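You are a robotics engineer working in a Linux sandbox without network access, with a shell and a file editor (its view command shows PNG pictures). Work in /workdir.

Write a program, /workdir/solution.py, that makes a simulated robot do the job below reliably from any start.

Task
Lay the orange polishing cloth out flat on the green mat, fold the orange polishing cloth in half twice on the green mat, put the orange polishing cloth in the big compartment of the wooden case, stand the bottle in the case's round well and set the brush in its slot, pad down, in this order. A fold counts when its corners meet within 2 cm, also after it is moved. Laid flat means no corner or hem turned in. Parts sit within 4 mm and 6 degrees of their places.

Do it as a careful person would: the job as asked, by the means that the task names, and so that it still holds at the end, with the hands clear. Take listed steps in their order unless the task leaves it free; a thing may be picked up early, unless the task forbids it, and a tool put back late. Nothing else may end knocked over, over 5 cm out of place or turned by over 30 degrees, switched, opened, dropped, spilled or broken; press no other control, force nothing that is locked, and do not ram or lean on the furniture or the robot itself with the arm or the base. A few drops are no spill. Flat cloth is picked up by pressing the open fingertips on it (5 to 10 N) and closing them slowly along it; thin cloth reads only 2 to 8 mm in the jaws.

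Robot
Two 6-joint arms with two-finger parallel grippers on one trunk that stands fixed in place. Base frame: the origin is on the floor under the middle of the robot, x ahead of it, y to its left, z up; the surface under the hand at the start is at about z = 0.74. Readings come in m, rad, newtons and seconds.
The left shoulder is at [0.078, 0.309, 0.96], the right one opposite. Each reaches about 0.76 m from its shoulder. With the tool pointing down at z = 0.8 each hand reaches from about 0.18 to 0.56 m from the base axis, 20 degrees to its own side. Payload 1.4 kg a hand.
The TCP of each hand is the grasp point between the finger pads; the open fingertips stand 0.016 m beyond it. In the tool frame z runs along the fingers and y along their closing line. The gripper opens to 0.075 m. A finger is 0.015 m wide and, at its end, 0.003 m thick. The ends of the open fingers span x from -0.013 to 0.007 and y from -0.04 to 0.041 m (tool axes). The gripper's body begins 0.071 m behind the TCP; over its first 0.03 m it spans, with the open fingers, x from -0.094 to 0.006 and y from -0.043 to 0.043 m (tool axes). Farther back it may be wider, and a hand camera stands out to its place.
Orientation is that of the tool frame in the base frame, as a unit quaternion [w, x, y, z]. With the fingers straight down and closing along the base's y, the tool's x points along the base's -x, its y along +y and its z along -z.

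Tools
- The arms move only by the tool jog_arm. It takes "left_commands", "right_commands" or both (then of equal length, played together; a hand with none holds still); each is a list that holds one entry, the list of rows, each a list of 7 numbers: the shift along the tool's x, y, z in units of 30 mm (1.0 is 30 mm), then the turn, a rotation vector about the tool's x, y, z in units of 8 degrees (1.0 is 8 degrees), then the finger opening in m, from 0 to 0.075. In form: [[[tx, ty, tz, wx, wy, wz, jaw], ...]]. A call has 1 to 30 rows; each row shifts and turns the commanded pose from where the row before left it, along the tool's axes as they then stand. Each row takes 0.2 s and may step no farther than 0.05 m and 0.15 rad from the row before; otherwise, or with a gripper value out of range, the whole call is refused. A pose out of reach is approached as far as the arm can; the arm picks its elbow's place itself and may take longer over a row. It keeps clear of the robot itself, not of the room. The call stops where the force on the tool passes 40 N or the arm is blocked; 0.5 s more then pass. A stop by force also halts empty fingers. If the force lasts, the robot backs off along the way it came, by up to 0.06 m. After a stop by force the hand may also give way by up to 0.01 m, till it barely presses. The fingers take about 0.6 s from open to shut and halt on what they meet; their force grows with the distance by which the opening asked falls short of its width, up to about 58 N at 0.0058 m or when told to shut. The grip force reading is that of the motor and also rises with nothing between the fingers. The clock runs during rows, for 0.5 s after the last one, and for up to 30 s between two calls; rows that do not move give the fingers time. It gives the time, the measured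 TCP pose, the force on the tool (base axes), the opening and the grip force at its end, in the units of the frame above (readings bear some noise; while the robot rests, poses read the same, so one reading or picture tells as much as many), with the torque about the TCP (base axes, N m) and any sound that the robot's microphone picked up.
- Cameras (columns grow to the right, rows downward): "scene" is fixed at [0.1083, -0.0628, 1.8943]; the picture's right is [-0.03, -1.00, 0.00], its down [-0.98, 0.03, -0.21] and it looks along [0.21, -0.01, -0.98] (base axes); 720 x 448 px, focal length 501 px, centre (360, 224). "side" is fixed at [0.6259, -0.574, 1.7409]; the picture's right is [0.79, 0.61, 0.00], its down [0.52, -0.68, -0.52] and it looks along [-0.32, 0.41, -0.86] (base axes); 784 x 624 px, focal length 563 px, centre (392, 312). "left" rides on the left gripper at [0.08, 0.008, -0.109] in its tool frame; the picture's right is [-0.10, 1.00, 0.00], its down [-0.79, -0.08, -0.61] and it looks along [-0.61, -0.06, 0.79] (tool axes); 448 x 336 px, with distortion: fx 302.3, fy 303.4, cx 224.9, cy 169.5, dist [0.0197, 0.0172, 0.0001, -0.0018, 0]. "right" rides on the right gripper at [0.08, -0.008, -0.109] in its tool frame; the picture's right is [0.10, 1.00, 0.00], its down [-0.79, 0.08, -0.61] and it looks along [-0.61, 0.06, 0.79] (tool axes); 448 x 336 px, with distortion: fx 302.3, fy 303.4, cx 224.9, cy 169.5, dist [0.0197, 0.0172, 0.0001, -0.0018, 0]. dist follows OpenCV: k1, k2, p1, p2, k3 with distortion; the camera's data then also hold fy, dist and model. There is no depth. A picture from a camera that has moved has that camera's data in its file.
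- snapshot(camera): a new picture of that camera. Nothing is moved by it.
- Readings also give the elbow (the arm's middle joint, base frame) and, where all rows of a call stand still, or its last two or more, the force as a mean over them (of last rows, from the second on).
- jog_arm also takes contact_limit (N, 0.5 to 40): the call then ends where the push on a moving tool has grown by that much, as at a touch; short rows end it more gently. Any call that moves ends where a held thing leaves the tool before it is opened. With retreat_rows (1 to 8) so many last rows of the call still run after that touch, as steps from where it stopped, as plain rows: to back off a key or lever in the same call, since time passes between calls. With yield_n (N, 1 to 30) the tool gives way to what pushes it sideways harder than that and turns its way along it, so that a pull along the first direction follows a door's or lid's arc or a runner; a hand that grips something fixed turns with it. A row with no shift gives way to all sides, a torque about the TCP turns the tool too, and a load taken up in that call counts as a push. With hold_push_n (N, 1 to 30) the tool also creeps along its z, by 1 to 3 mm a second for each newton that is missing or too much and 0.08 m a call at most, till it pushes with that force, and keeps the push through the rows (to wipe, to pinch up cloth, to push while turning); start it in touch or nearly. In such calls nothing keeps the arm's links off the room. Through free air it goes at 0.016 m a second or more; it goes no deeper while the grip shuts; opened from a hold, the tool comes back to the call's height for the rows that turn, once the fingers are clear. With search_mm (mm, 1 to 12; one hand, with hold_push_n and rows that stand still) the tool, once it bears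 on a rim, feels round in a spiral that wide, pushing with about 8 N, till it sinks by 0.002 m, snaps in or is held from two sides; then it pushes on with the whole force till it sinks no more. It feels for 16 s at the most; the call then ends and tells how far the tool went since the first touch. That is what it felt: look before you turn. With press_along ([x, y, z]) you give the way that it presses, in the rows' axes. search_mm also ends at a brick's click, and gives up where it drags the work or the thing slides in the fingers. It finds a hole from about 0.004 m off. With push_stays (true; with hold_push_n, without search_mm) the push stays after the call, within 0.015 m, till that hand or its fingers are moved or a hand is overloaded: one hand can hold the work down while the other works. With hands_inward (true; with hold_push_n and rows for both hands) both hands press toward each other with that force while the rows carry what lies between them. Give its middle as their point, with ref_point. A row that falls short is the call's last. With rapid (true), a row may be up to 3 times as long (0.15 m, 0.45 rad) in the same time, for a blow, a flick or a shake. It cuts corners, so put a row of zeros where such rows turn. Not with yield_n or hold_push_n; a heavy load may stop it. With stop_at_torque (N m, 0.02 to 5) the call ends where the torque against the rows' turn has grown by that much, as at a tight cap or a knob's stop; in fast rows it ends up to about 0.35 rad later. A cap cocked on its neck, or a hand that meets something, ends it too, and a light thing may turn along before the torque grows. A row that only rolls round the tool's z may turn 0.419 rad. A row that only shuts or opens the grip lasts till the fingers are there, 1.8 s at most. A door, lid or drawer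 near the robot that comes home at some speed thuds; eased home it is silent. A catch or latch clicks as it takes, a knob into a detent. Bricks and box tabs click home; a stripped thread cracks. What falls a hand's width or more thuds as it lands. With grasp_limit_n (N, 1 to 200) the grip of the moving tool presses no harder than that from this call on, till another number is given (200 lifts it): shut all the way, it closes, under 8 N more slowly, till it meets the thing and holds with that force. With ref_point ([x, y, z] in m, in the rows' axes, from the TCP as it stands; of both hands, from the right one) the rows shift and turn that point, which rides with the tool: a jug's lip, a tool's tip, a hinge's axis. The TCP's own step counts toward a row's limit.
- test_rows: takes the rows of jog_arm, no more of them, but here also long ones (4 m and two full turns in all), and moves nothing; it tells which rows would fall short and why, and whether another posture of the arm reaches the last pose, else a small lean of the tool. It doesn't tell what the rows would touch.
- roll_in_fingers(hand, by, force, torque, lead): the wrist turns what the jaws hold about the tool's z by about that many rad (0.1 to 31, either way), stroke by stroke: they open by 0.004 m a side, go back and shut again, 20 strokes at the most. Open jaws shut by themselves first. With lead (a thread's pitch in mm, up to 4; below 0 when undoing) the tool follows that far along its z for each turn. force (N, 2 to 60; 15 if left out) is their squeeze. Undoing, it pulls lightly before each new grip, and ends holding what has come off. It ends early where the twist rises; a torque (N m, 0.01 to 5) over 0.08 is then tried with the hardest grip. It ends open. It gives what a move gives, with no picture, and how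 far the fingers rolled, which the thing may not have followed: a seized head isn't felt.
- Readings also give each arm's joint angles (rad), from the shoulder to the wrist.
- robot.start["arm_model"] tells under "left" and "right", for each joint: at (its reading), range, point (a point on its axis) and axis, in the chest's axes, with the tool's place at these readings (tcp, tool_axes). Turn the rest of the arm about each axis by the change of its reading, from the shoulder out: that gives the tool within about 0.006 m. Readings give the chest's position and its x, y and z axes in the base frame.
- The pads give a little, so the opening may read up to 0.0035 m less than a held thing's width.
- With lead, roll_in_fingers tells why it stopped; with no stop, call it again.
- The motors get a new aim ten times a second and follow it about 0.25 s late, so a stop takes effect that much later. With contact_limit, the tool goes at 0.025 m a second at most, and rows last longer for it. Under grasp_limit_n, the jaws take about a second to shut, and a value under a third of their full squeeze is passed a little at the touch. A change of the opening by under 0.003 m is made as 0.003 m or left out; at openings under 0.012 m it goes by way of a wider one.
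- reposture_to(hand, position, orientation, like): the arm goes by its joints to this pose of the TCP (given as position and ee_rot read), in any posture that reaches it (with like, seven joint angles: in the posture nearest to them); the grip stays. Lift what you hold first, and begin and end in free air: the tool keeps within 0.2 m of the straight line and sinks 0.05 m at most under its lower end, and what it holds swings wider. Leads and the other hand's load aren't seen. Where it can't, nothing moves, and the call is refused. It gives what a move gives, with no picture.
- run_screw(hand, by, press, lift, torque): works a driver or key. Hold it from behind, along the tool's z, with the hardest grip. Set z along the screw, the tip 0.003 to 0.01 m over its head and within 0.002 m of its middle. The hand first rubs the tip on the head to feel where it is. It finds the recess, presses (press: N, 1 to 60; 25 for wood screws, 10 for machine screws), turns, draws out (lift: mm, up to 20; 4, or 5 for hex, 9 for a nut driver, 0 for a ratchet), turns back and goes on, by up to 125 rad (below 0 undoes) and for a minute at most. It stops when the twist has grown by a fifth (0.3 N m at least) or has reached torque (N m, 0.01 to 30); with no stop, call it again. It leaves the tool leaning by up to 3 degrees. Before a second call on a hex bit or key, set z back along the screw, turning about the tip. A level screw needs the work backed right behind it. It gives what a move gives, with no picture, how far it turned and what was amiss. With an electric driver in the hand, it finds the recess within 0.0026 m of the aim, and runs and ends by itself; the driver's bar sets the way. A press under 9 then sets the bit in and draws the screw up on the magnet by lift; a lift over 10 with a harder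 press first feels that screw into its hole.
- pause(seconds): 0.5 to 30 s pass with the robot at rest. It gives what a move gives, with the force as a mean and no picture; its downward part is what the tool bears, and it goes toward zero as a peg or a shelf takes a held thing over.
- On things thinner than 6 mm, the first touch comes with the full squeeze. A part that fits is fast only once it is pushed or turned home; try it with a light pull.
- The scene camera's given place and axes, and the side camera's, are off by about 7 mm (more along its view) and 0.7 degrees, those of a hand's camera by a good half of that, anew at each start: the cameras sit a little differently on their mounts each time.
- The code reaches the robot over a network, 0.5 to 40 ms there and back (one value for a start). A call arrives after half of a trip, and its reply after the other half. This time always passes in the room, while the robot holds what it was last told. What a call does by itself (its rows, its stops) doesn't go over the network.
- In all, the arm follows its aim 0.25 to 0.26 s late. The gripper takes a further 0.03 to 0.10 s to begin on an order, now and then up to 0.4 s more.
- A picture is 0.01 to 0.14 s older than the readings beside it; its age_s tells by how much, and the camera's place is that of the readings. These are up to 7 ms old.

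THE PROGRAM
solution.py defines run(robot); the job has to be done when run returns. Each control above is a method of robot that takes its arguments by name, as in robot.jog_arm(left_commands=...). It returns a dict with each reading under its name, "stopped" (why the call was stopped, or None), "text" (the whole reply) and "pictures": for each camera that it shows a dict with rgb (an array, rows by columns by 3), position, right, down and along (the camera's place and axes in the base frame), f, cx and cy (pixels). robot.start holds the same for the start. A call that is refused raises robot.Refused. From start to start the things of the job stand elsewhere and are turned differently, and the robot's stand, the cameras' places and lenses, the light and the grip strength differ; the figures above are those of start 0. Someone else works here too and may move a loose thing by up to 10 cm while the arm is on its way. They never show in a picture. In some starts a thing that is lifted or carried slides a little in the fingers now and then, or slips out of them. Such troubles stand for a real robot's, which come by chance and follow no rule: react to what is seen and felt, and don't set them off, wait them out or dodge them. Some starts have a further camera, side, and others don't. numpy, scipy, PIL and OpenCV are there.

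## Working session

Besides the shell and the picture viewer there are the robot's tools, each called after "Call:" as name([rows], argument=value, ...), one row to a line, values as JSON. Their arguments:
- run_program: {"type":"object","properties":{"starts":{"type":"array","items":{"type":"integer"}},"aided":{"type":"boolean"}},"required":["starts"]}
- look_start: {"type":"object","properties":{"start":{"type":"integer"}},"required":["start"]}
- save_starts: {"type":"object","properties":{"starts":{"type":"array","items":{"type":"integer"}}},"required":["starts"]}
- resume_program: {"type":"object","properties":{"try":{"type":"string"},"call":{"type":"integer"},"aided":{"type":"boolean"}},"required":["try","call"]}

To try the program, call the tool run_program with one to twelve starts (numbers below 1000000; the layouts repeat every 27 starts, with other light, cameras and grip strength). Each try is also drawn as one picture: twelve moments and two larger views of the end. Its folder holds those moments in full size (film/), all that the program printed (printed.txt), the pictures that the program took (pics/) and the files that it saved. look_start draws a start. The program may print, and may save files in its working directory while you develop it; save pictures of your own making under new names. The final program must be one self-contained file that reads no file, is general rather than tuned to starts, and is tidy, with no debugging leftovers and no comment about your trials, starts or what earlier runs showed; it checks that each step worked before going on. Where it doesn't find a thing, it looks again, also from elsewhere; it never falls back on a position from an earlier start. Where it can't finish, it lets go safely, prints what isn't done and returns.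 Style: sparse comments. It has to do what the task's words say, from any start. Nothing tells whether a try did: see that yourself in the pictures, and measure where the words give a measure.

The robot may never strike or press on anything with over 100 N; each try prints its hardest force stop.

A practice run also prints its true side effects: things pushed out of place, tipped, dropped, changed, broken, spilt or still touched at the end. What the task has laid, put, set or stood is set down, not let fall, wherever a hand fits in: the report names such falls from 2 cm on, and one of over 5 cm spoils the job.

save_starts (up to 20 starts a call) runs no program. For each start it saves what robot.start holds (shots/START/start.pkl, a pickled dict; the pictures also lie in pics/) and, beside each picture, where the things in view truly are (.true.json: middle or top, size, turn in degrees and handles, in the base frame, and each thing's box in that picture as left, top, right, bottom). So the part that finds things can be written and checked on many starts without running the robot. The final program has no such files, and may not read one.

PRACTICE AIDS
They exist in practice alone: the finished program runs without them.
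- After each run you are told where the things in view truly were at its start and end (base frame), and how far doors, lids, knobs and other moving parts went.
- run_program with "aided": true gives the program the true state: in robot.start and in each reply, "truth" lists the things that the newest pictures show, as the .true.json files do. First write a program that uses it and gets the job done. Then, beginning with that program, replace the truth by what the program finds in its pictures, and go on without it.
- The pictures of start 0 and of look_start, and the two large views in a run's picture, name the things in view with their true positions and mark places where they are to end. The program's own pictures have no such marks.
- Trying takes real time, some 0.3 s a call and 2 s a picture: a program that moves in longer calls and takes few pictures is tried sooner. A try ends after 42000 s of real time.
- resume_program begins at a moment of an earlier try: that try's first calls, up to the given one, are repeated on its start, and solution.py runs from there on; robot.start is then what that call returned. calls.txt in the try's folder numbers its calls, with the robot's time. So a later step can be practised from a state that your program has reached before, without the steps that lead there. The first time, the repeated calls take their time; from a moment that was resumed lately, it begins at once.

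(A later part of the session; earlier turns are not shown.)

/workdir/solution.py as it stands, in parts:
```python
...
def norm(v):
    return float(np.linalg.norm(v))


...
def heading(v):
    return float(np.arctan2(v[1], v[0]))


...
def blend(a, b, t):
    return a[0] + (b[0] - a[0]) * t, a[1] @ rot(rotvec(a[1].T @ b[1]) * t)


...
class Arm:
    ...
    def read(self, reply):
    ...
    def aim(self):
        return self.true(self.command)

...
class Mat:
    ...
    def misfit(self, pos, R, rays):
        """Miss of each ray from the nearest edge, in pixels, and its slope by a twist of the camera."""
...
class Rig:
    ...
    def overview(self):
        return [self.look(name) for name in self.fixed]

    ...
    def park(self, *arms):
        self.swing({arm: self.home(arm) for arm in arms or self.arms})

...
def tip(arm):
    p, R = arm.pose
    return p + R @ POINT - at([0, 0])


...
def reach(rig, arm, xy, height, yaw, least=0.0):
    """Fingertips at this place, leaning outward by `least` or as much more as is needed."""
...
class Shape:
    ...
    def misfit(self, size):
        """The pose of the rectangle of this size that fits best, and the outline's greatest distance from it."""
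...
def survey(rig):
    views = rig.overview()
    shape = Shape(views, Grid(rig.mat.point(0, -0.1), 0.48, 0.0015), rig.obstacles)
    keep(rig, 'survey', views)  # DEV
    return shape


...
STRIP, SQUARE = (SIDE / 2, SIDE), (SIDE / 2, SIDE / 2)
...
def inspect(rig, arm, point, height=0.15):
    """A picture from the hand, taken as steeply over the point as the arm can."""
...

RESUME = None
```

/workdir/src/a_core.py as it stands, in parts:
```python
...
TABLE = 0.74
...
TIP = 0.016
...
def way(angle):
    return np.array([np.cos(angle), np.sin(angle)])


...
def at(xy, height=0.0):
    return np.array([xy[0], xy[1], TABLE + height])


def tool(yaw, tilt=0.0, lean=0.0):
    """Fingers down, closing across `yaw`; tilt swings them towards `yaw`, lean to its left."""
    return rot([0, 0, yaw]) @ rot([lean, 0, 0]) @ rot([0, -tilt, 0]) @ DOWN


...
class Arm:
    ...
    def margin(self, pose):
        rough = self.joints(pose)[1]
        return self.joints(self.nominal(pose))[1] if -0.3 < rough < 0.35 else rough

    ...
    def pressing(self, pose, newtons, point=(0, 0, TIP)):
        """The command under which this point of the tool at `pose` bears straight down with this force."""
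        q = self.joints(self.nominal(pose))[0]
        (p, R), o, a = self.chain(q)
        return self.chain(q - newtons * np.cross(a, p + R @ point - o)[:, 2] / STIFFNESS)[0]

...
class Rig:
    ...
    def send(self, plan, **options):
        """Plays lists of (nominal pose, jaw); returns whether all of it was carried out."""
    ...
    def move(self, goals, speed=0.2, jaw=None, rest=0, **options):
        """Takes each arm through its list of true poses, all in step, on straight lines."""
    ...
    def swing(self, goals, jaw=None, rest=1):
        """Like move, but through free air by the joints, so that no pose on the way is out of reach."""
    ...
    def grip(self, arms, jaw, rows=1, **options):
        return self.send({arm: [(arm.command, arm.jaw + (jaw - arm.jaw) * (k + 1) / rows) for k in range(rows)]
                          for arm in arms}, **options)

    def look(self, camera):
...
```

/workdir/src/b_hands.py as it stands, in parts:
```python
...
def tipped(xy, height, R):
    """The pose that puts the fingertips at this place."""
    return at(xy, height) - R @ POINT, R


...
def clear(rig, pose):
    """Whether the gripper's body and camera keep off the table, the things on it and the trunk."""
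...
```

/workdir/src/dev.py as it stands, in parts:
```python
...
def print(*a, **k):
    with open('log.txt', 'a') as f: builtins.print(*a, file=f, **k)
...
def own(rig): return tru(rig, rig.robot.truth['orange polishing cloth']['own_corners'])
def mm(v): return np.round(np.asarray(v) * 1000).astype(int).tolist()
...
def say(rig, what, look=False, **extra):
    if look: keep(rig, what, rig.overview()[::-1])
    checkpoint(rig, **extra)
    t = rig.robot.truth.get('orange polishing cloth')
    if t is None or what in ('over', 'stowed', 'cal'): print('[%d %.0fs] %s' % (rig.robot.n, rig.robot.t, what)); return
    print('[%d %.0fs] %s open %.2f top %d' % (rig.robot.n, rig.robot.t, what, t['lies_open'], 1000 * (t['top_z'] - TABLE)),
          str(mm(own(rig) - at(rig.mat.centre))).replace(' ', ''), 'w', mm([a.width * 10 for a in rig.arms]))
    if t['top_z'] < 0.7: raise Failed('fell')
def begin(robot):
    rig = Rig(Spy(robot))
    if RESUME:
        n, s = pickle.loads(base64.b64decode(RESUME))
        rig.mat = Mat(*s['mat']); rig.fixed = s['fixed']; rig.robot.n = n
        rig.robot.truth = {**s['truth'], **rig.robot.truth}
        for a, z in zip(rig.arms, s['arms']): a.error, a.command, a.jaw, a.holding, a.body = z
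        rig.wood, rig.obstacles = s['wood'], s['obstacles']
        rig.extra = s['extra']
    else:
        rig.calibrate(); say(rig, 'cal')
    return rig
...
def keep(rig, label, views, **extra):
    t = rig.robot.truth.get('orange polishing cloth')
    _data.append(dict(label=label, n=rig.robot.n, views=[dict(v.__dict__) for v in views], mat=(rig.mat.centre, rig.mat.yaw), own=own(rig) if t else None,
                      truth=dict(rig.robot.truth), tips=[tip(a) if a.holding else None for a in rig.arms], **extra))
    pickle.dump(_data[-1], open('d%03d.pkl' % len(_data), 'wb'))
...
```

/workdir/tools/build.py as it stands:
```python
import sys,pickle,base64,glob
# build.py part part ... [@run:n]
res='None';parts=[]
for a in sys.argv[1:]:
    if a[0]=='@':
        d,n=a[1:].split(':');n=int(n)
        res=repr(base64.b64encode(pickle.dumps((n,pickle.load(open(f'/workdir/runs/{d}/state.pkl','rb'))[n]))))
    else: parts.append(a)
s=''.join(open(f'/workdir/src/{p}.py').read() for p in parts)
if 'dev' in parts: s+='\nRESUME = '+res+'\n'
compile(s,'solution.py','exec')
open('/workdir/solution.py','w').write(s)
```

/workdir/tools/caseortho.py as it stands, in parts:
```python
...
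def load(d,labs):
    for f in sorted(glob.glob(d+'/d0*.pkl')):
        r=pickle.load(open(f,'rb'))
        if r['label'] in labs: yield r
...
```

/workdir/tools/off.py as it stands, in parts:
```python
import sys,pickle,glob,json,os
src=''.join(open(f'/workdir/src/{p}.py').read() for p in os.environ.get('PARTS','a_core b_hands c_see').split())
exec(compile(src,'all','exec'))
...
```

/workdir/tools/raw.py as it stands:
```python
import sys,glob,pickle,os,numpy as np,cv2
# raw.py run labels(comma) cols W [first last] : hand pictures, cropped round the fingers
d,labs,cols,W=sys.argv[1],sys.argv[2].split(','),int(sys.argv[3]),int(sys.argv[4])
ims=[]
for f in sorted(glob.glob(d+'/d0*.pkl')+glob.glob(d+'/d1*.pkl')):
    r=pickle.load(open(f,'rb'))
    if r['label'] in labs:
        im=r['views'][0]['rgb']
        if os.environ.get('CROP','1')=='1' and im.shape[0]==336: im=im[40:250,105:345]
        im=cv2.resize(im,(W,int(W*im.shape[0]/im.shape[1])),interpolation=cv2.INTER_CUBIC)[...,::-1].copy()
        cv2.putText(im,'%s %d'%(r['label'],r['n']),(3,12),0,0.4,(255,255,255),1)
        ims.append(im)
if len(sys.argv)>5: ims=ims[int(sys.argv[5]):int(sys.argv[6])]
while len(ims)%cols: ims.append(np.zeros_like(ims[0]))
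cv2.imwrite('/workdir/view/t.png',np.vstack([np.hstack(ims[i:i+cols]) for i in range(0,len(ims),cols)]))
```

```bash
cd /workdir; for s in 0 1 2 5 9 11 12 14 17 21; do echo "== $s"; grep -E "FLAT|ONCE|pinched|hang2|TWICE|over3|PACKED|EXC|no tool" runs/038_start$s/log.txt | cut -c1-150 | tail -9; done
```

```text
== 0
[97 152s] FLAT open 0.96 top 12 [[-136,162,6],[-134,-84,1],[118,-85,12],[112,159,4]] w [0, 0]
[104 178s] pinched1 open 0.83 top 27 [[-116,168,5],[-116,-85,1],[97,-85,12],[74,160,4]] w [19, 19]
[116 196s] ONCE open 0.51 top 16 [[40,160,1],[35,-93,1],[37,-90,11],[20,156,6]] w [296, 296]
[124 207s] pinched2 open 0.44 top 33 [[37,143,1],[35,-74,1],[37,-69,12],[20,135,8]] w [296, 99]
[127 210s] hang2 open 0.20 top 146 [[-24,62,1],[-10,-90,1],[22,-65,19],[18,-42,34]] w [296, 99]
[136 225s] TWICE open 0.31 top 34 [[-17,78,1],[-52,-76,1],[38,-19,7],[17,4,1]] w [296, 296]
[146 237s] pinched3 open 0.28 top 29 [[-19,80,1],[-75,-67,1],[25,-7,9],[4,14,1]] w [23, 296]
[149 242s] over3 open 0.29 top 97 [[-89,192,42],[-136,204,34],[6,242,34],[-27,264,31]] w [23, 296]
[158 253s] PACKED open 0.32 top 55 [[-72,240,51],[-121,245,35],[21,299,21],[-18,313,10]] w [300, 296]
== 1
[190 319s] FLAT open 0.98 top 10 [[-133,159,1],[120,153,1],[122,-97,6],[-128,-96,1]] w [0, 0]
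[197 331s] pinched1 open 0.78 top 22 [[-110,159,1],[85,149,1],[81,-106,5],[-109,-96,1]] w [20, 20]
[209 351s] ONCE open 0.49 top 26 [[31,171,1],[24,156,2],[21,-94,9],[35,-79,12]] w [296, 296]
[217 361s] pinched2 open 0.40 top 44 [[18,152,1],[14,131,2],[24,-75,9],[30,-73,10]] w [296, 16]
[220 365s] hang2 open 0.12 top 151 [[-1,-21,1],[9,-48,33],[27,-79,25],[8,-30,1]] w [296, 16]
[229 380s] TWICE open 0.25 top 33 [[6,-16,1],[19,-3,2],[29,-24,22],[5,-28,0]] w [296, 304]
EXC <run_path>.Failed: pack []
== 2
[330 607s] FLAT open 0.95 top 15 [[-128,-123,1],[117,-123,1],[114,131,15],[-132,129,1]] w [0, 0]
[337 618s] pinched1 open 0.83 top 25 [[-114,-124,1],[98,-121,1],[91,132,15],[-116,129,1]] w [19, 19]
[349 638s] ONCE open 0.49 top 19 [[31,-124,6],[38,-118,1],[30,134,19],[37,129,2]] w [298, 295]
[357 654s] pinched2 open 0.41 top 37 [[15,-107,6],[0,-98,4],[28,120,18],[32,118,3]] w [24, 295]
[360 658s] hang2 open 0.09 top 147 [[27,-82,21],[12,-77,31],[37,-31,23],[37,-47,19]] w [24, 295]
[369 673s] TWICE open 0.27 top 30 [[7,-28,10],[-10,-22,8],[32,-10,1],[18,-23,1]] w [305, 295]
[380 686s] pinched3 open 0.25 top 26 [[-1,-31,11],[-22,-1,5],[26,-17,1],[10,-28,1]] w [17, 295]
[383 689s] over3 open 0.27 top 95 [[3,182,42],[-34,258,33],[28,200,31],[14,186,29]] w [17, 295]
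[392 701s] PACKED open 0.29 top 58 [[12,233,43],[-28,304,17],[35,250,29],[22,235,28]] w [302, 295]
== 5
EXC Refused: 0.076 is not a number from 0 to 0.075 [('main', 1752), ('spread', 1107), ('open_out', 1045), ('take', 958), ('let_go', 726), ('grip', 528
== 9
[207 348s] FLAT open 0.99 top 14 [[112,-93,12],[121,153,1],[-132,166,7],[-136,-89,2]] w [0, 0]
[214 370s] pinched1 open 0.81 top 27 [[92,-96,11],[99,154,1],[-98,173,7],[-121,-79,1]] w [17, 20]
[226 389s] ONCE open 0.49 top 32 [[38,-85,14],[27,164,2],[39,164,1],[35,-90,1]] w [304, 299]
[234 405s] pinched2 open 0.42 top 33 [[29,-75,11],[23,143,2],[33,144,1],[27,-81,1]] w [304, 20]
[237 409s] hang2 open 0.10 top 152 [[41,-86,40],[17,-48,27],[25,-63,24],[27,-70,21]] w [304, 20]
[246 425s] TWICE open 0.26 top 28 [[49,-12,10],[18,7,1],[35,-13,1],[38,-15,1]] w [304, 304]
[256 441s] pinched3 open 0.25 top 33 [[58,16,6],[19,8,0],[37,-12,1],[46,-14,1]] w [17, 304]
[259 445s] over3 open 0.23 top 105 [[29,257,33],[2,209,32],[15,187,35],[8,188,36]] w [17, 304]
[268 457s] PACKED open 0.26 top 56 [[34,313,13],[11,270,28],[26,257,49],[18,259,49]] w [302, 304]
== 11
[135 221s] FLAT open 0.98 top 8 [[119,-96,8],[123,158,1],[-133,160,1],[-132,-88,1]] w [0, 0]
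EXC <run_path>.Failed: fold1 []
== 12
   no tool left [-26, -113]
   no tool left [9, -104]
   no tool left [9, -104]
EXC <run_path>.Failed: dev limit [('main', 1752), ('spread', 1107), ('open_out', 1045), ('take', 942), ('closer', 906)]
== 14
[158 244s] FLAT open 1.00 top 11 [[112,166,11],[119,-80,1],[-132,-93,1],[-139,164,3]] w [252, 252]
[165 261s] pinched1 open 0.86 top 27 [[89,170,10],[99,-79,1],[-115,-93,1],[-125,164,1]] w [19, 19]
[177 281s] ONCE open 0.49 top 13 [[38,160,13],[40,-88,1],[39,-93,1],[40,163,1]] w [296, 296]
[185 297s] pinched2 open 0.42 top 42 [[36,146,14],[39,-66,2],[41,-72,1],[34,153,1]] w [19, 296]
[188 301s] hang2 open 0.18 top 153 [[56,-48,40],[39,-63,34],[4,-57,1],[36,38,1]] w [19, 296]
[197 317s] TWICE open 0.27 top 38 [[8,-12,1],[28,-17,1],[-14,-55,1],[35,42,1]] w [303, 296]
[207 332s] pinched3 open 0.24 top 38 [[4,-13,1],[18,-5,1],[-17,-51,1],[33,35,1]] w [19, 296]
[210 337s] over3 open 0.30 top 99 [[72,221,30],[31,287,32],[3,159,17],[-55,121,12]] w [19, 296]
[219 348s] PACKED open 0.33 top 59 [[69,276,41],[33,333,16],[5,221,37],[-77,189,34]] w [300, 296]
== 17
[113 193s] FLAT open 1.00 top 9 [[122,164,7],[-130,160,9],[-131,-89,1],[120,-88,4]] w [0, 0]
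[120 209s] pinched1 open 0.86 top 28 [[102,164,8],[-111,162,9],[-112,-91,1],[103,-86,4]] w [18, 18]
[132 230s] ONCE open 0.52 top 13 [[45,158,13],[41,161,1],[41,-94,1],[40,-91,5]] w [297, 297]
[140 241s] pinched2 open 0.44 top 54 [[53,139,11],[51,140,1],[46,-67,1],[43,-64,4]] w [18, 297]
[143 244s] hang2 open 0.13 top 170 [[64,-17,61],[64,-41,54],[67,-69,55],[46,-66,50]] w [18, 297]
[152 262s] TWICE open 0.27 top 31 [[58,17,1],[42,-12,1],[49,-13,1],[32,-18,3]] w [294, 297]
[162 278s] pinched3 open 0.25 top 38 [[60,18,1],[44,-10,1],[51,-11,1],[34,0,6]] w [18, 297]
[165 282s] over3 open 0.25 top 99 [[32,232,31],[13,206,34],[18,204,34],[17,253,35]] w [18, 297]
[174 294s] PACKED open 0.26 top 57 [[36,283,11],[18,270,26],[25,270,30],[21,308,15]] w [297, 297]
== 21
   no tool left [10, 15]
   no tool left [10, 14]
   no tool left [12, 13]
   no tool left [12, 11]
   no tool left [22, 17]
   no tool left [19, 14]
   no tool left [12, 13]
   no tool left [17, 15]
EXC <run_path>.Failed: the cloth would not lie flat []
```

```bash
cd /workdir && D=1 H=0.15 C=6 V=0 python3 tools/cl.py ONCE,hang2,TWICE 220 runs/038_start{0,1,2,9,14,17}
```

```text
(no output)
```

View /workdir/view/t.png

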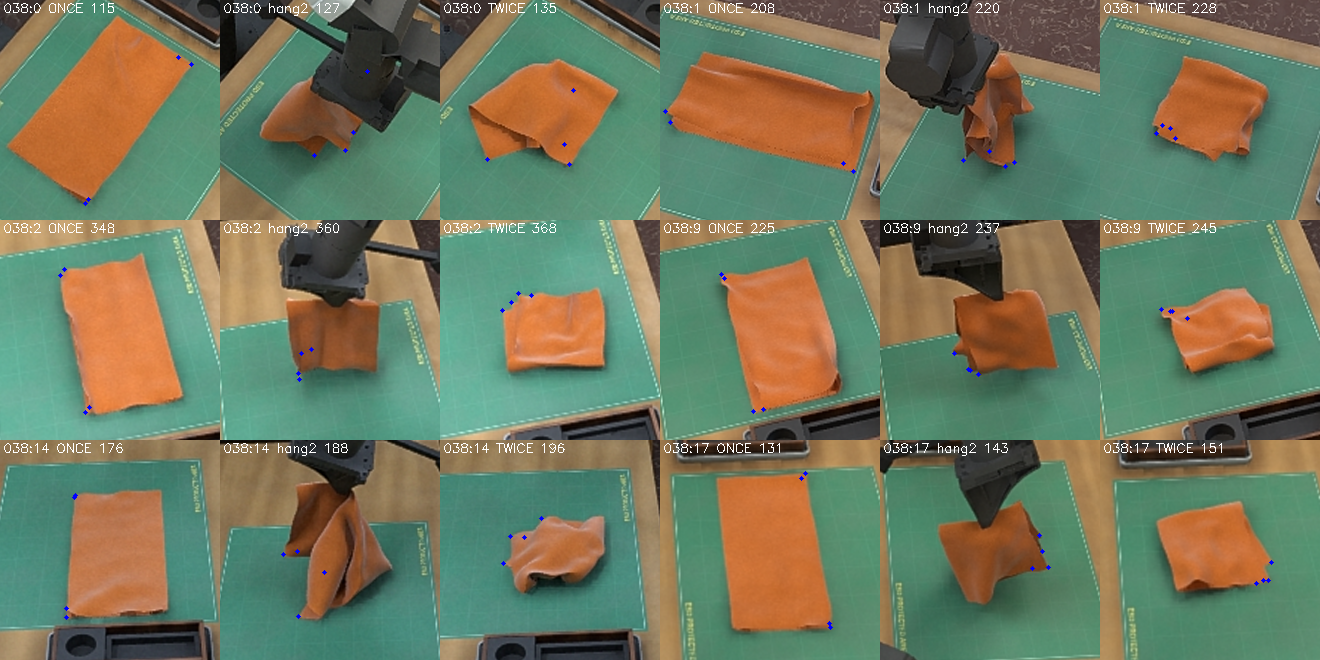

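```bash
cd /workdir && cat > src/exp24.py <<'E'
def main(robot):
    rig = begin(robot)
    global LIMIT
    LIMIT = 3000
    arm = rig.left
    c0 = own(rig).mean(0)[:2] - [0.058, 0]
    R = tool(0, 0)
    for i, (push, gap) in enumerate(((20, 0.05), (10, 0.05), (6, 0.05), (20, 0.03), (10, 0.07), (10, 0.03))):
        P0 = own(rig)
        c = c0 + [0, (0, 0.06, -0.06)[i % 3]]
        rig.swing({arm: tipped(c, 0.05, R)}, jaw=gap)
        rig.move({arm: [tipped(c, h, R) for h in (0.03, 0.008)]}, speed=0.12, jaw=gap)
        rig.send({arm: [(arm.pressing(tipped(c, 0, R), f), gap) for f in np.linspace(0, push, 4)]})
        print(push, gap)
        for k, rows in ((0.016, 8), (0.011, 1), (0.007, 1), (0.0035, 1), (0.0, 1)):
            rig.grip([arm], k, rows)
            print('   ask %.1f w %.1f grip %.1f Fz %.1f' % (k * 1000, arm.width * 1000, arm.grip, arm.force[2]), mm((own(rig) - P0)[:, 1]))
            if k in (0.016, 0.007, 0.0): keep(rig, 'jaw %d' % (k * 1000), [rig.look(arm)])
        rig.grip([arm], gap + 0.004, 8)
        rig.move({arm: [tipped(c, h, R) for h in (0.01, 0.05)]}, speed=0.12)
        say(rig, 'after')
E
python3 tools/build.py a_core b_hands c_see d_spread e_fold f_things g_stow dev exp24 @036_start8:163
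```

```text
(no output)
```

Call:
resume_program(try="runs/036_start8", call=163, aided=true)

```text
start 8: the program ran to its end; ended at 389 s after 84 calls; force stops 0; side effects: care cloth is still touched; picture: runs/039_start8/film.png
truly, at the start (base frame, m): orange polishing cloth middle [0.462, -0.385, 0.754], its own corners [[0.44, -0.281, 0.741], [0.469, -0.356, 0.741], [0.56, -0.476, 0.741], [0.374, -0.395, 0.741]], 35% lying open; green mat top [0.425, -0.055, 0.74], turned -90.0 degrees; big compartment of the wooden case top [0.385, 0.298, 0.75], turned -90.0 degrees; cleaner bottle middle [0.453, 0.543, 0.789], turned -13.0 degrees; record brush middle [0.349, 0.432, 0.76], turned -81.0 degrees; cleaning job tray middle [0.385, 0.31, 0.747], turned -90.0 degrees; wooden case middle [0.385, 0.268, 0.758], turned -90.0 degrees
truly, at the end (base frame, m): orange polishing cloth middle [0.397, -0.148, 0.745], its own corners [[0.437, -0.052, 0.756], [0.442, -0.078, 0.743], [0.487, -0.215, 0.741], [0.471, -0.253, 0.743]], 43% lying open; green mat top [0.425, -0.055, 0.74], turned -90.0 degrees; big compartment of the wooden case top [0.385, 0.298, 0.75], turned -90.0 degrees; cleaner bottle middle [0.453, 0.543, 0.789], turned -13.0 degrees; record brush middle [0.349, 0.432, 0.76], turned -81.0 degrees; wooden case middle [0.385, 0.268, 0.758], turned -90.0 degrees; channel one fader middle [0.384, -0.697, 0.789], slid to 0.0 (shut 0.0, open 0.07); cleaning job tray middle [0.385, 0.31, 0.747], turned -90.0 degrees; channel two fader middle [0.381, -0.728, 0.789], slid to 0.008 (shut 0.0, open 0.07); channel three fader middle [0.366, -0.755, 0.789], slid to 0.004 (shut 0.0, open 0.07); channel four fader middle [0.351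, -0.781, 0.789], slid to 0.0 (shut 0.0, open 0.07); channel five fader middle [0.347, -0.812, 0.789], slid to 0.008 (shut 0.0, open 0.07)
truly, parts that move: channel one fader slides from 0 (shut) to 70 (open) mm: 0 at the start, 0 to 0 on the way, 0 at the end; channel two fader slides from 0 (shut) to 70 (open) mm: 8 at the start, 8 to 8 on the way, 8 at the end; channel three fader slides from 0 (shut) to 70 (open) mm: 4 at the start, 4 to 4 on the way, 4 at the end; channel four fader slides from 0 (shut) to 70 (open) mm: 0 at the start, 0 to 0 on the way, 0 at the end; channel five fader slides from 0 (shut) to 70 (open) mm: 8 at the start, 8 to 8 on the way, 8 at the end
```

```bash
cd /workdir; cat runs/039_start8/log.txt | cut -c1-130; python3 tools/raw.py runs/039_start8 "jaw 16,jaw 7,jaw 0" 6 220
```

```text
20 0.05
   ask 16.0 w 14.9 grip 3.6 Fz 18.2 [-7, -19, 27, 7]
   ! stopped 169 stopped in row 1 (left hand): the held thing left the tool; the commanded pose is now the measured one
   ask 11.0 w 10.9 grip 0.2 Fz 20.6 [-3, -17, 22, 2]
   ask 7.0 w 6.2 grip 0.0 Fz 20.5 [-3, -18, 22, 3]
   ask 3.5 w 3.1 grip 0.0 Fz 20.7 [-2, -19, 24, 4]
   ask 0.0 w 1.5 grip 59.2 Fz 19.9 [-3, -20, 24, 4]
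[177 296s] after open 0.50 top 18 [[36,158,1],[38,139,3],[39,-79,1],[32,-97,2]] w [536, 304]
10 0.05
   ask 16.0 w 14.3 grip 3.3 Fz 11.2 [-18, -13, 10, 15]
   ask 11.0 w 10.5 grip 29.7 Fz 11.4 [-19, -12, 10, 15]
   ask 7.0 w 9.3 grip 39.2 Fz 11.9 [-19, -12, 10, 15]
   ask 3.5 w 9.3 grip 39.6 Fz 12.1 [-19, -12, 10, 15]
   ask 0.0 w 2.5 grip 25.4 Fz 10.8 [-22, -12, 10, 15]
   ! 189 left hand out of reach, approached as far as the arm can: row 1 (row 1: the arm can't take that pose from this posture; s
[190 314s] after open 0.50 top 18 [[23,172,1],[20,160,3],[39,-69,1],[34,-82,1]] w [539, 304]
6 0.05
   ask 16.0 w 14.6 grip 2.4 Fz 16.0 [-94, -114, -58, -77]
   ask 11.0 w 9.3 grip 3.1 Fz 15.8 [-98, -119, -56, -76]
   ! stopped 197 stopped in row 1 (left hand): the held thing left the tool; the commanded pose is now the measured one
   ask 7.0 w 6.8 grip 1.1 Fz 8.4 [-104, -126, -58, -77]
   ! stopped 200 stopped in row 1 (left hand): the held thing left the tool; the commanded pose is now the measured one
   ! stopped 201 stopped in row 1 (left hand): the held thing left the tool; the commanded pose is now the measured one
   ask 3.5 w 4.7 grip 6.6 Fz 7.0 [-110, -129, -58, -78]
   ask 0.0 w 4.7 grip 6.7 Fz 6.5 [-110, -129, -58, -78]
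   ! 206 left hand out of reach, approached as far as the arm can: row 2 (row 2: the arm can't take that pose from this posture; s
[206 338s] after open 0.48 top 28 [[24,74,1],[22,45,2],[52,-143,1],[31,-177,3]] w [536, 304]
20 0.03
   ! stopped 210 stopped in row 8 (left hand): the held thing left the tool; the commanded pose is now the measured one
   ask 16.0 w 14.9 grip 0.0 Fz 22.9 [5, 3, 9, 6]
   ask 11.0 w 9.9 grip 4.1 Fz 20.7 [2, 4, 9, 6]
   ask 7.0 w 7.1 grip 6.1 Fz 20.5 [2, 5, 9, 6]
   ! stopped 216 stopped in row 1 (left hand): the held thing left the tool; the commanded pose is now the measured one
   ask 3.5 w 4.0 grip 0.4 Fz 19.5 [5, 5, 9, 6]
   ask 0.0 w 0.0 grip 45.9 Fz 20.6 [6, 6, 9, 6]
[221 354s] after open 0.48 top 25 [[21,77,1],[22,45,2],[54,-134,1],[31,-171,2]] w [338, 304]
10 0.07
   ask 16.0 w 16.1 grip 0.8 Fz 10.3 [15, 17, 6, 7]
   ask 11.0 w 10.9 grip 1.0 Fz 10.7 [14, 18, 6, 7]
   ask 7.0 w 7.1 grip 0.1 Fz 10.5 [11, 18, 7, 9]
   ask 3.5 w 3.7 grip 0.6 Fz 11.0 [15, 18, 7, 9]
   ask 0.0 w 0.0 grip 45.4 Fz 12.4 [17, 20, 7, 9]
   ! 233 left hand out of reach, approached as far as the arm can: row 1 (row 1: the arm can't take that pose from this posture; s
[234 368s] after open 0.49 top 22 [[18,86,1],[21,58,3],[55,-127,1],[35,-162,2]] w [744, 304]
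10 0.03
   ask 16.0 w 14.9 grip 0.0 Fz 20.6 [-71, -82, -30, -33]
   ask 11.0 w 10.5 grip 0.0 Fz 19.8 [-71, -82, -30, -33]
   ask 7.0 w 7.1 grip 0.0 Fz 20.3 [-72, -81, -30, -33]
   ask 3.5 w 3.7 grip 0.0 Fz 19.9 [-75, -83, -30, -33]
   ask 0.0 w 1.5 grip 58.8 Fz 19.7 [-75, -83, -30, -33]
[247 389s] after open 0.43 top 29 [[11,3,16],[17,-23,3],[62,-160,1],[46,-198,3]] w [344, 304]
```

View /workdir/view/t.png

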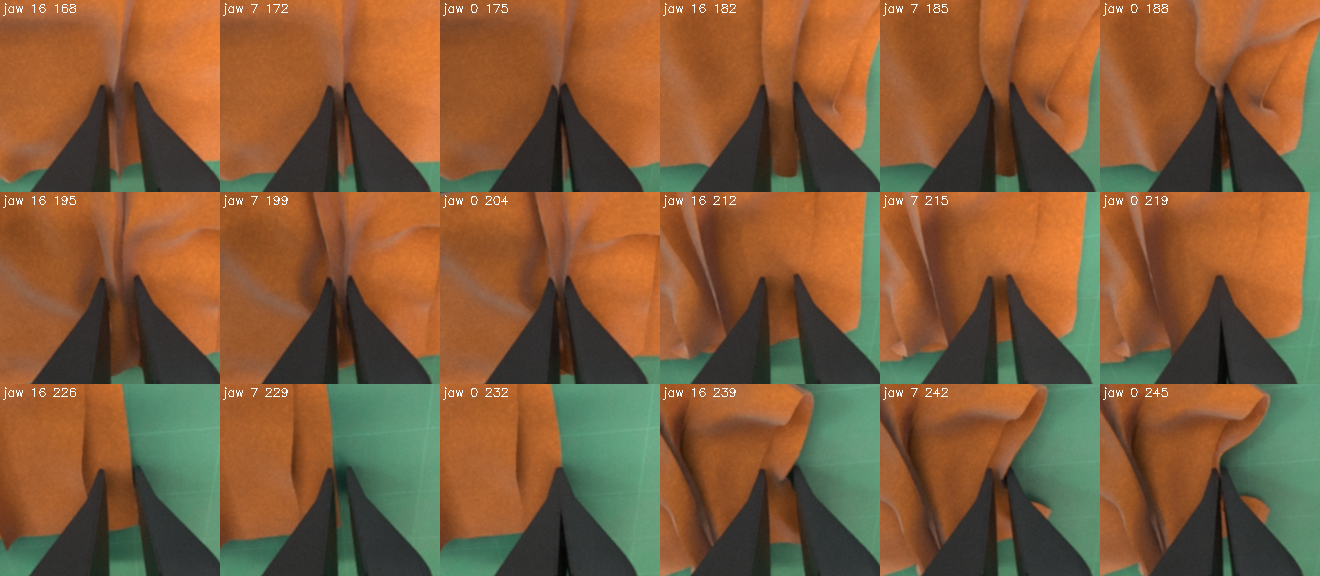

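```bash
cd /workdir && cat > src/exp25.py <<'E'
def blade(xy, height, ahead, lean, gap, side):
    R = tool(ahead - side * np.pi / 2, 0, side * lean)
    toe = np.array([-0.003, -side * (gap / 2 + 0.003), TIP])
    return (at(xy, height) - R @ toe, R), toe
def scoop(rig, arm, xy, ahead, lean, gap, side, push, depth):
    d = way(ahead)
    pose = lambda s, h: blade(xy + s * d, h, ahead, lean, gap, side)[0]
    toe = blade(xy, 0, ahead, lean, gap, side)[1]
    print('  margin', arm.margin(pose(-0.015, 0)), arm.margin(pose(depth, 0)), clear(rig, pose(0, 0)))
    rig.swing({arm: pose(-0.015, 0.04)}, jaw=gap)
    rig.move({arm: pose(-0.015, 0.005)}, speed=0.1)
    rig.send({arm: [(arm.pressing(pose(-0.015, 0), push, toe), gap)] * 2})
    P0 = own(rig)
    for a, b in ((-0.015, 0.005), (0.005, depth / 2 + 0.003), (depth / 2 + 0.003, depth)):
        rig.send({arm: [(arm.pressing(pose(s, 0), push, toe), gap) for s in np.linspace(a, b, 5)[1:]]})
        p, R = arm.pose
        print('   s', mm(b), 'toe', mm((p + R @ toe - at(xy)) @ np.r_[d, 0]), mm((p + R @ toe)[2] - TABLE), 'F', arm.force, mm((own(rig) - P0)[:, :2]))
        keep(rig, 'scoop', [rig.look(arm)])
    rig.grip([arm], 0, 3)
    print('   w', mm(arm.width * 10))
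    keep(rig, 'scoop', [rig.look(arm)])
    rig.grip([arm], gap, 2)
    rig.move({arm: [pose(-0.01, 0.004), pose(-0.03, 0.05)]}, speed=0.1)
    say(rig, 'after')
def main(robot):
    rig = begin(robot)
    global LIMIT
    LIMIT = 3000
    arm = rig.right
    def end(x):
        P = own(rig); return (P[2, :2] + P[3, :2]) / 2 + [x, 0]
    scoop(rig, arm, end(-0.06), np.pi / 2, 1.0, 0.03, 1, 3, 0.03)
    c = end(-0.05) + [0, 0.12]
    R = tool(-1.3, 0.6)
    rig.swing({rig.left: tipped(c, 0.05, R)}, jaw=0)
    rig.move({rig.left: tipped(c, 0.006, R)}, speed=0.1)
    rig.send({rig.left: [(rig.left.pressing(tipped(c, 0, R), 6), 0)] * 2})
    scoop(rig, arm, end(-0.06), np.pi / 2, 1.0, 0.03, 1, 3, 0.03)
    scoop(rig, arm, end(-0.03), np.pi / 2, 1.1, 0.03, 1, 10, 0.03)
    scoop(rig, arm, end(-0.105), np.pi / 2, 1.0, 0.03, 1, 5, 0.03)
E
python3 tools/build.py a_core b_hands c_see d_spread e_fold f_things g_stow dev exp25 @036_start8:163
```

```text
(no output)
```

Call:
resume_program(try="runs/036_start8", call=163, aided=true)

```text
start 8: the program ran to its end; ended at 348 s after 55 calls; force stops 1, the hardest at 40 N; side effects: none; picture: runs/040_start8/film.png
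truly, at the start (base frame, m): orange polishing cloth middle [0.462, -0.385, 0.754], its own corners [[0.44, -0.281, 0.741], [0.469, -0.356, 0.741], [0.56, -0.476, 0.741], [0.374, -0.395, 0.741]], 35% lying open; green mat top [0.425, -0.055, 0.74], turned -90.0 degrees; big compartment of the wooden case top [0.385, 0.298, 0.75], turned -90.0 degrees; cleaner bottle middle [0.453, 0.543, 0.789], turned -13.0 degrees; record brush middle [0.349, 0.432, 0.76], turned -81.0 degrees; cleaning job tray middle [0.385, 0.31, 0.747], turned -90.0 degrees; wooden case middle [0.385, 0.268, 0.758], turned -90.0 degrees
truly, at the end (base frame, m): orange polishing cloth middle [0.396, -0.017, 0.743], its own corners [[0.463, 0.106, 0.741], [0.463, 0.101, 0.743], [0.436, -0.147, 0.749], [0.432, -0.144, 0.741]], 49% lying open; green mat top [0.425, -0.055, 0.74], turned -90.0 degrees; big compartment of the wooden case top [0.385, 0.298, 0.75], turned -90.0 degrees; cleaner bottle middle [0.453, 0.543, 0.789], turned -13.0 degrees; record brush middle [0.349, 0.432, 0.76], turned -81.0 degrees; wooden case middle [0.385, 0.268, 0.758], turned -90.0 degrees; cleaning job tray middle [0.385, 0.31, 0.747], turned -90.0 degrees
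truly, parts that move: channel one fader slides from 0 (shut) to 70 (open) mm: 0 at the start, 0 to 0 on the way, 0 at the end; channel two fader slides from 0 (shut) to 70 (open) mm: 8 at the start, 8 to 8 on the way, 8 at the end; channel three fader slides from 0 (shut) to 70 (open) mm: 4 at the start, 4 to 4 on the way, 4 at the end; channel four fader slides from 0 (shut) to 70 (open) mm: 0 at the start, 0 to 0 on the way, 0 at the end; channel five fader slides from 0 (shut) to 70 (open) mm: 8 at the start, 8 to 8 on the way, 8 at the end
```

```bash
cd /workdir; cat runs/040_start8/log.txt | cut -c1-130; python3 tools/raw.py runs/040_start8 "scoop" 4 300
```

```text
  margin 0.527897939729419 0.5436098656472755 True
   s 5 toe -9 -1 F [ 0.7 -6.7  6.1] [[0, 0], [0, 0], [0, 0], [0, 0]]
   s 18 toe 2 -1 F [  0.  -11.4   9.7] [[0, 0], [0, 0], [1, 3], [0, 1]]
   s 30 toe 14 -1 F [ 1.  -7.   5.8] [[0, 0], [-1, 0], [0, 6], [-2, 4]]
   w 31
[176 294s] after open 0.49 top 17 [[37,162,1],[37,157,3],[21,-91,6],[14,-86,1]] w [295, 298]
  margin 0.5357965057359714 0.5473376309742363 True
   s 5 toe -8 -1 F [ 0.3 -4.9  2.1] [[0, 0], [0, 0], [0, 0], [0, 0]]
   s 18 toe 3 -1 F [ 0.1 -4.3  3. ] [[0, 0], [0, 0], [0, 0], [0, 0]]
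   s 30 toe 18 -1 F [ 1.6 -1.3  0.1] [[0, 0], [0, 0], [-1, 1], [0, 0]]
   w 37
[192 316s] after open 0.48 top 16 [[37,161,1],[37,157,3],[14,-89,2],[9,-88,1]] w [0, 298]
  margin 0.4365548368476545 0.44330883524374254 True
   s 5 toe -19 -3 F [ -1.7 -12.5  13.4] [[0, 0], [0, 0], [0, 0], [0, 0]]
   s 18 toe -13 -3 F [ -2.1 -14.9  14.8] [[0, 0], [0, 0], [0, 0], [0, 0]]
   s 30 toe -3 -3 F [ -0.7 -14.5  15.1] [[0, 0], [0, 0], [0, 0], [0, 0]]
   ! stopped 202 stopped in row 3 (right hand): the force on the tool passed its limit at 40 N (the readings are from after the st
   w 0
[205 327s] after open 0.49 top 17 [[37,161,1],[37,157,3],[17,-92,11],[12,-88,1]] w [0, 298]
  margin 0.5358181288720041 0.5500289061859029 True
   s 5 toe -13 -1 F [ -1.1 -11.6  11.3] [[0, 0], [0, 0], [0, 0], [0, 0]]
   s 18 toe -1 -2 F [ -2.2 -13.6  14.4] [[0, 0], [0, 0], [0, 0], [0, 0]]
   s 30 toe 11 -1 F [ -0.3 -10.2  11.1] [[0, 0], [0, 0], [0, 0], [0, 0]]
   w 25
[218 348s] after open 0.49 top 17 [[38,161,1],[38,156,3],[11,-92,9],[7,-89,1]] w [0, 301]
```

View /workdir/view/t.png

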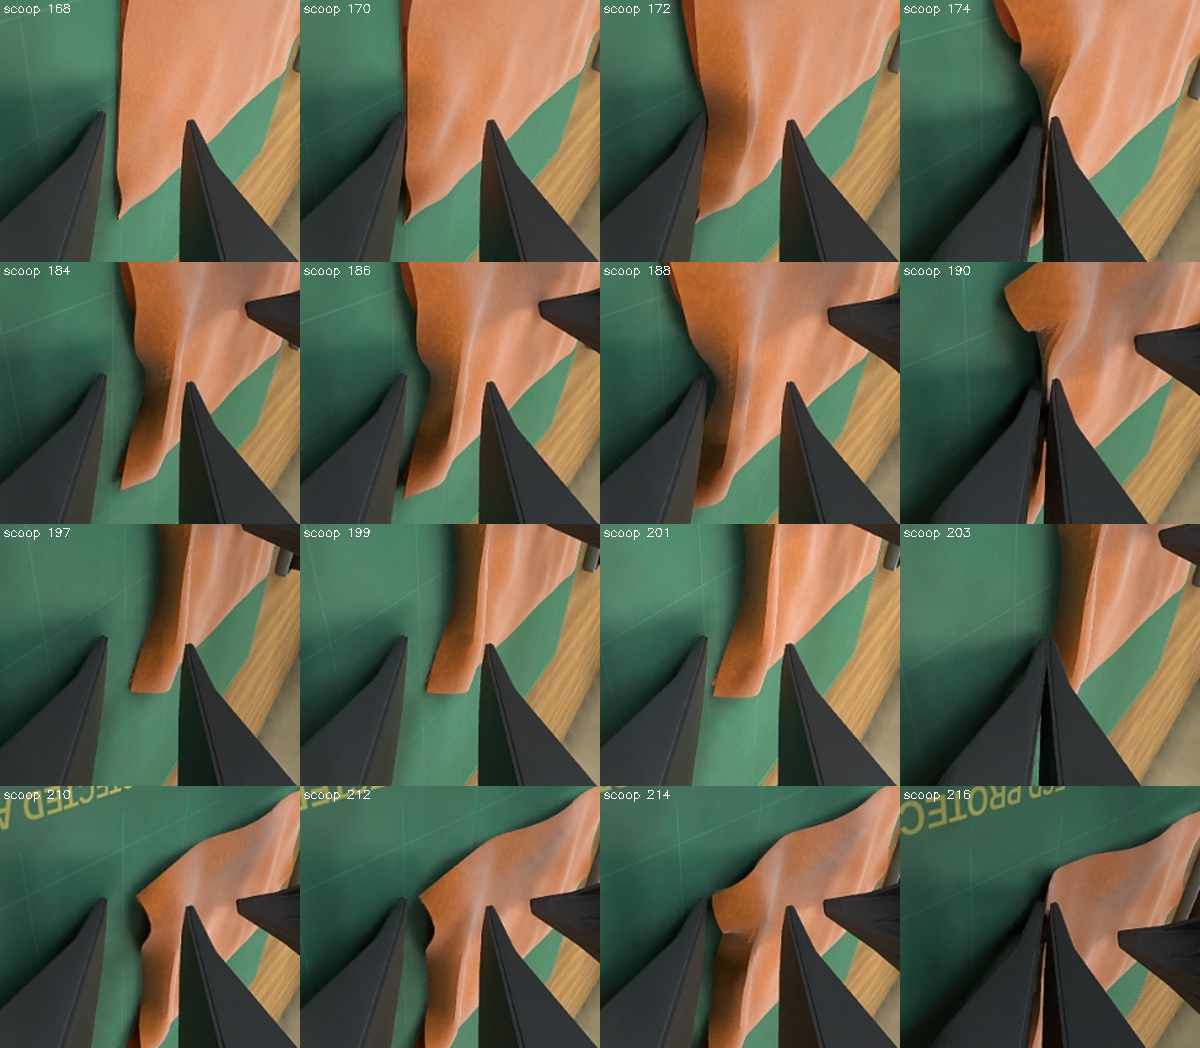

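```bash
cd /workdir && cat > tools/build.py <<'E'
import sys,pickle,base64,glob
# build.py part part ... [@run:n ...]
res=[];parts=[]
for a in sys.argv[1:]:
    if a[0]=='@':
        d,n=a[1:].split(':');n=int(n)
        res.append((n,pickle.load(open(f'/workdir/runs/{d}/state.pkl','rb'))[n]))
    else: parts+=('a_core b_hands c_see d_spread e_fold f_things g_stow dev'.split() if a=='ALL' else [a])
s=''.join(open(f'/workdir/src/{p}.py').read() for p in parts)
if 'dev' in parts: s+='\nRESUME = '+(repr(base64.b64encode(pickle.dumps(res))) if res else 'None')+'\n'
compile(s,'solution.py','exec')
open('/workdir/solution.py','w').write(s)
E
python3 - <<'E'
p='/workdir/src/dev.py'; s=open(p).read()
s=s.replace("""        n, s = pickle.loads(base64.b64decode(RESUME))
""","""        now = np.r_[rig.left.reading[0], rig.right.reading[0]]
        def off(z):
            a, b = z[1]['truth'].get('orange polishing cloth'), rig.robot.truth.get('orange polishing cloth')
            return norm(np.r_[z[1]['arms'][0][1][0], z[1]['arms'][1][1][0]] - now) + (norm(np.array(a['own_corners']) - b['own_corners']) if b else 0)
        n, s = min(pickle.loads(base64.b64decode(RESUME)), key=off)
        if 'orange polishing cloth' not in rig.robot.truth:
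            rig.robot.snapshot(camera='scene'); n, s = min(pickle.loads(base64.b64decode(RESUME)), key=off); n += 1
""")
open(p,'w').write(s)
E
cat > src/exp26.py <<'E'
def closeups(rig, what):
    rig.park(); views = rig.overview()[::-1]
    c = at(rig.robot.truth['orange polishing cloth']['centre'])
    arm = rig.left if c[1] > -0.04 else rig.right
    keep(rig, what, views + [inspect(rig, arm, c, 0.16)])
    rig.park(); say(rig, what)
def blade(xy, height, ahead, lean, gap, side):
    R = tool(ahead - side * np.pi / 2, 0, side * lean)
    toe = np.array([-0.003, -side * (gap / 2 + 0.003), TIP])
    return (at(xy, height) - R @ toe, R), toe
def scoop(rig, arm, xy, ahead, side, depth, lean=0.9, gap=0.03, push=1.5):
    d = way(ahead)
    pose = lambda s, h: blade(xy + s * d, h, ahead, lean, gap, side)[0]
    toe = blade(xy, 0, ahead, lean, gap, side)[1]
    print('  margin %.2f' % min(arm.margin(pose(-0.015, 0)), arm.margin(pose(depth, 0))), clear(rig, pose(0, 0)))
    rig.swing({arm: pose(-0.015, 0.05)}, jaw=gap)
    rig.move({arm: pose(-0.012, 0.005)}, speed=0.1)
    rig.send({arm: [(arm.pressing(pose(s, 0), push, toe), gap) for s in np.r_[-0.012, np.arange(-0.012, depth, 0.005), depth]]})
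    p, R = arm.pose
    print('   toe', mm((p + R @ toe - at(xy)) @ np.r_[d, 0]), mm((p + R @ toe)[2] - TABLE), 'F', arm.force)
    keep(rig, 'scoop', [rig.look(arm)])
    rig.grip([arm], 0, 3)
    print('   w', mm(arm.width * 10), 'tip', mm(tip(arm) - [*xy, 0]))
    keep(rig, 'scoop', [rig.look(arm)])
def main(robot):
    rig = begin(robot)
    global LIMIT
    LIMIT = 3000
    arm = rig.right
    shape = survey(rig)
    centre, yaw, _ = shape.misfit(STRIP)
    d = way(yaw + np.pi / 2)
    say(rig, 'START')
    scoop(rig, arm, centre - 0.125 * d, heading(d), 1, 0.022)
    say(rig, 'gripped', True)
    R0 = arm.aim[1]
    end = centre + 0.105 * d
    R1 = reach(rig, arm, end, 0.012, yaw)[1]
    path = [(-0.085, 0.035, 0.1), (-0.05, 0.065, 0.4), (0, 0.085, 0.8), (0.055, 0.06, 1), (0.09, 0.03, 1), (0.105, 0.014, 1)]
    poses = [tipped(centre + s * d, h, blend((0, R0), (0, R1), t)[1]) for s, h, t in path]
    rig.move({arm: poses[:3]}, speed=0.15); say(rig, 'mid', True)
    rig.move({arm: poses[3:]}, speed=0.12); say(rig, 'down', True)
    print('   tip', mm(tip(arm) - [*rig.mat.centre, 0]))
    rig.grip([arm], 0.025, 3); say(rig, 'open')
    rig.move({arm: [tipped(end + s * d, h, R1) for s, h in ((0.04, 0.012), (0.05, 0.06))]}, speed=0.1)
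    closeups(rig, 'TWICE')
E
python3 tools/build.py ALL exp26 @036_start8:163 @038_start17:132 @038_start14:177
```

```text
(no output)
```

Call:
resume_program(try="runs/036_start8", call=163, aided=true)

```text
start 8: the program ran to its end; ended at 298 s after 24 calls; force stops 0; side effects: none; picture: runs/041_start8/film.png
truly, at the start (base frame, m): orange polishing cloth middle [0.462, -0.385, 0.754], its own corners [[0.44, -0.281, 0.741], [0.469, -0.356, 0.741], [0.56, -0.476, 0.741], [0.374, -0.395, 0.741]], 35% lying open; green mat top [0.425, -0.055, 0.74], turned -90.0 degrees; big compartment of the wooden case top [0.385, 0.298, 0.75], turned -90.0 degrees; cleaner bottle middle [0.453, 0.543, 0.789], turned -13.0 degrees; record brush middle [0.349, 0.432, 0.76], turned -81.0 degrees; cleaning job tray middle [0.385, 0.31, 0.747], turned -90.0 degrees; wooden case middle [0.385, 0.268, 0.758], turned -90.0 degrees
truly, at the end (base frame, m): orange polishing cloth middle [0.408, 0.059, 0.744], its own corners [[0.461, 0.111, 0.741], [0.458, 0.11, 0.741], [0.473, 0.126, 0.746], [0.476, 0.117, 0.751]], 29% lying open; green mat top [0.425, -0.055, 0.74], turned -90.0 degrees; big compartment of the wooden case top [0.385, 0.298, 0.75], turned -90.0 degrees; cleaner bottle middle [0.453, 0.543, 0.789], turned -13.0 degrees; record brush middle [0.349, 0.432, 0.76], turned -81.0 degrees; cleaning job tray middle [0.385, 0.31, 0.747], turned -90.0 degrees; wooden case middle [0.385, 0.268, 0.758], turned -90.0 degrees; channel one fader middle [0.384, -0.697, 0.789], slid to 0.0 (shut 0.0, open 0.07); channel two fader middle [0.381, -0.728, 0.789], slid to 0.008 (shut 0.0, open 0.07); channel three fader middle [0.366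, -0.755, 0.789], slid to 0.004 (shut 0.0, open 0.07); channel four fader middle [0.351, -0.781, 0.789], slid to 0.0 (shut 0.0, open 0.07); channel five fader middle [0.347, -0.812, 0.789], slid to 0.008 (shut 0.0, open 0.07)
truly, parts that move: channel one fader slides from 0 (shut) to 70 (open) mm: 0 at the start, 0 to 0 on the way, 0 at the end; channel two fader slides from 0 (shut) to 70 (open) mm: 8 at the start, 8 to 8 on the way, 8 at the end; channel three fader slides from 0 (shut) to 70 (open) mm: 4 at the start, 4 to 4 on the way, 4 at the end; channel four fader slides from 0 (shut) to 70 (open) mm: 0 at the start, 0 to 0 on the way, 0 at the end; channel five fader slides from 0 (shut) to 70 (open) mm: 8 at the start, 8 to 8 on the way, 8 at the end
```

Call:
resume_program(try="runs/038_start17", call=132, aided=true)

```text
start 17: the program ran to its end; ended at 257 s after 24 calls; force stops 0; side effects: none; picture: runs/042_start17/film.png
truly, at the start (base frame, m): orange polishing cloth middle [0.537, -0.404, 0.756], its own corners [[0.508, -0.298, 0.741], [0.546, -0.376, 0.741], [0.597, -0.468, 0.741], [0.564, -0.379, 0.741]], 28% lying open; green mat top [0.525, -0.055, 0.74], turned -90.0 degrees; big compartment of the wooden case top [0.485, 0.298, 0.75], turned -90.0 degrees; cleaner bottle middle [0.471, 0.549, 0.789], turned 42.0 degrees; record brush middle [0.449, 0.432, 0.76], turned -81.0 degrees; cleaning job tray middle [0.485, 0.31, 0.747], turned -90.0 degrees; wooden case middle [0.485, 0.268, 0.758], turned -90.0 degrees
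truly, at the end (base frame, m): orange polishing cloth middle [0.508, -0.018, 0.742], its own corners [[0.571, 0.103, 0.753], [0.567, 0.106, 0.741], [0.564, -0.146, 0.741], [0.562, -0.143, 0.744]], 50% lying open; green mat top [0.525, -0.055, 0.74], turned -90.0 degrees; big compartment of the wooden case top [0.485, 0.298, 0.75], turned -90.0 degrees; cleaner bottle middle [0.471, 0.549, 0.789], turned 42.0 degrees; record brush middle [0.449, 0.432, 0.76], turned -81.0 degrees; cleaning job tray middle [0.485, 0.31, 0.747], turned -90.0 degrees; wooden case middle [0.485, 0.268, 0.758], turned -90.0 degrees; channel one fader middle [0.484, -0.698, 0.789], slid to 0.0 (shut 0.0, open 0.07); channel two fader middle [0.481, -0.728, 0.789], slid to 0.008 (shut 0.0, open 0.07); channel three fader middle [0.466, -0.755, 0.789], slid to 0.004 (shut 0.0, open 0.07); channel four fader middle [0.451, -0.781, 0.789], slid to 0.0 (shut 0.0, open 0.07)
truly, parts that move: channel one fader slides from 0 (shut) to 70 (open) mm: 0 at the start, 0 to 0 on the way, 0 at the end; channel two fader slides from 0 (shut) to 70 (open) mm: 8 at the start, 8 to 8 on the way, 8 at the end; channel three fader slides from 0 (shut) to 70 (open) mm: 4 at the start, 4 to 4 on the way, 4 at the end; channel four fader slides from 0 (shut) to 70 (open) mm: 0 at the start, 0 to 0 on the way, 0 at the end
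```

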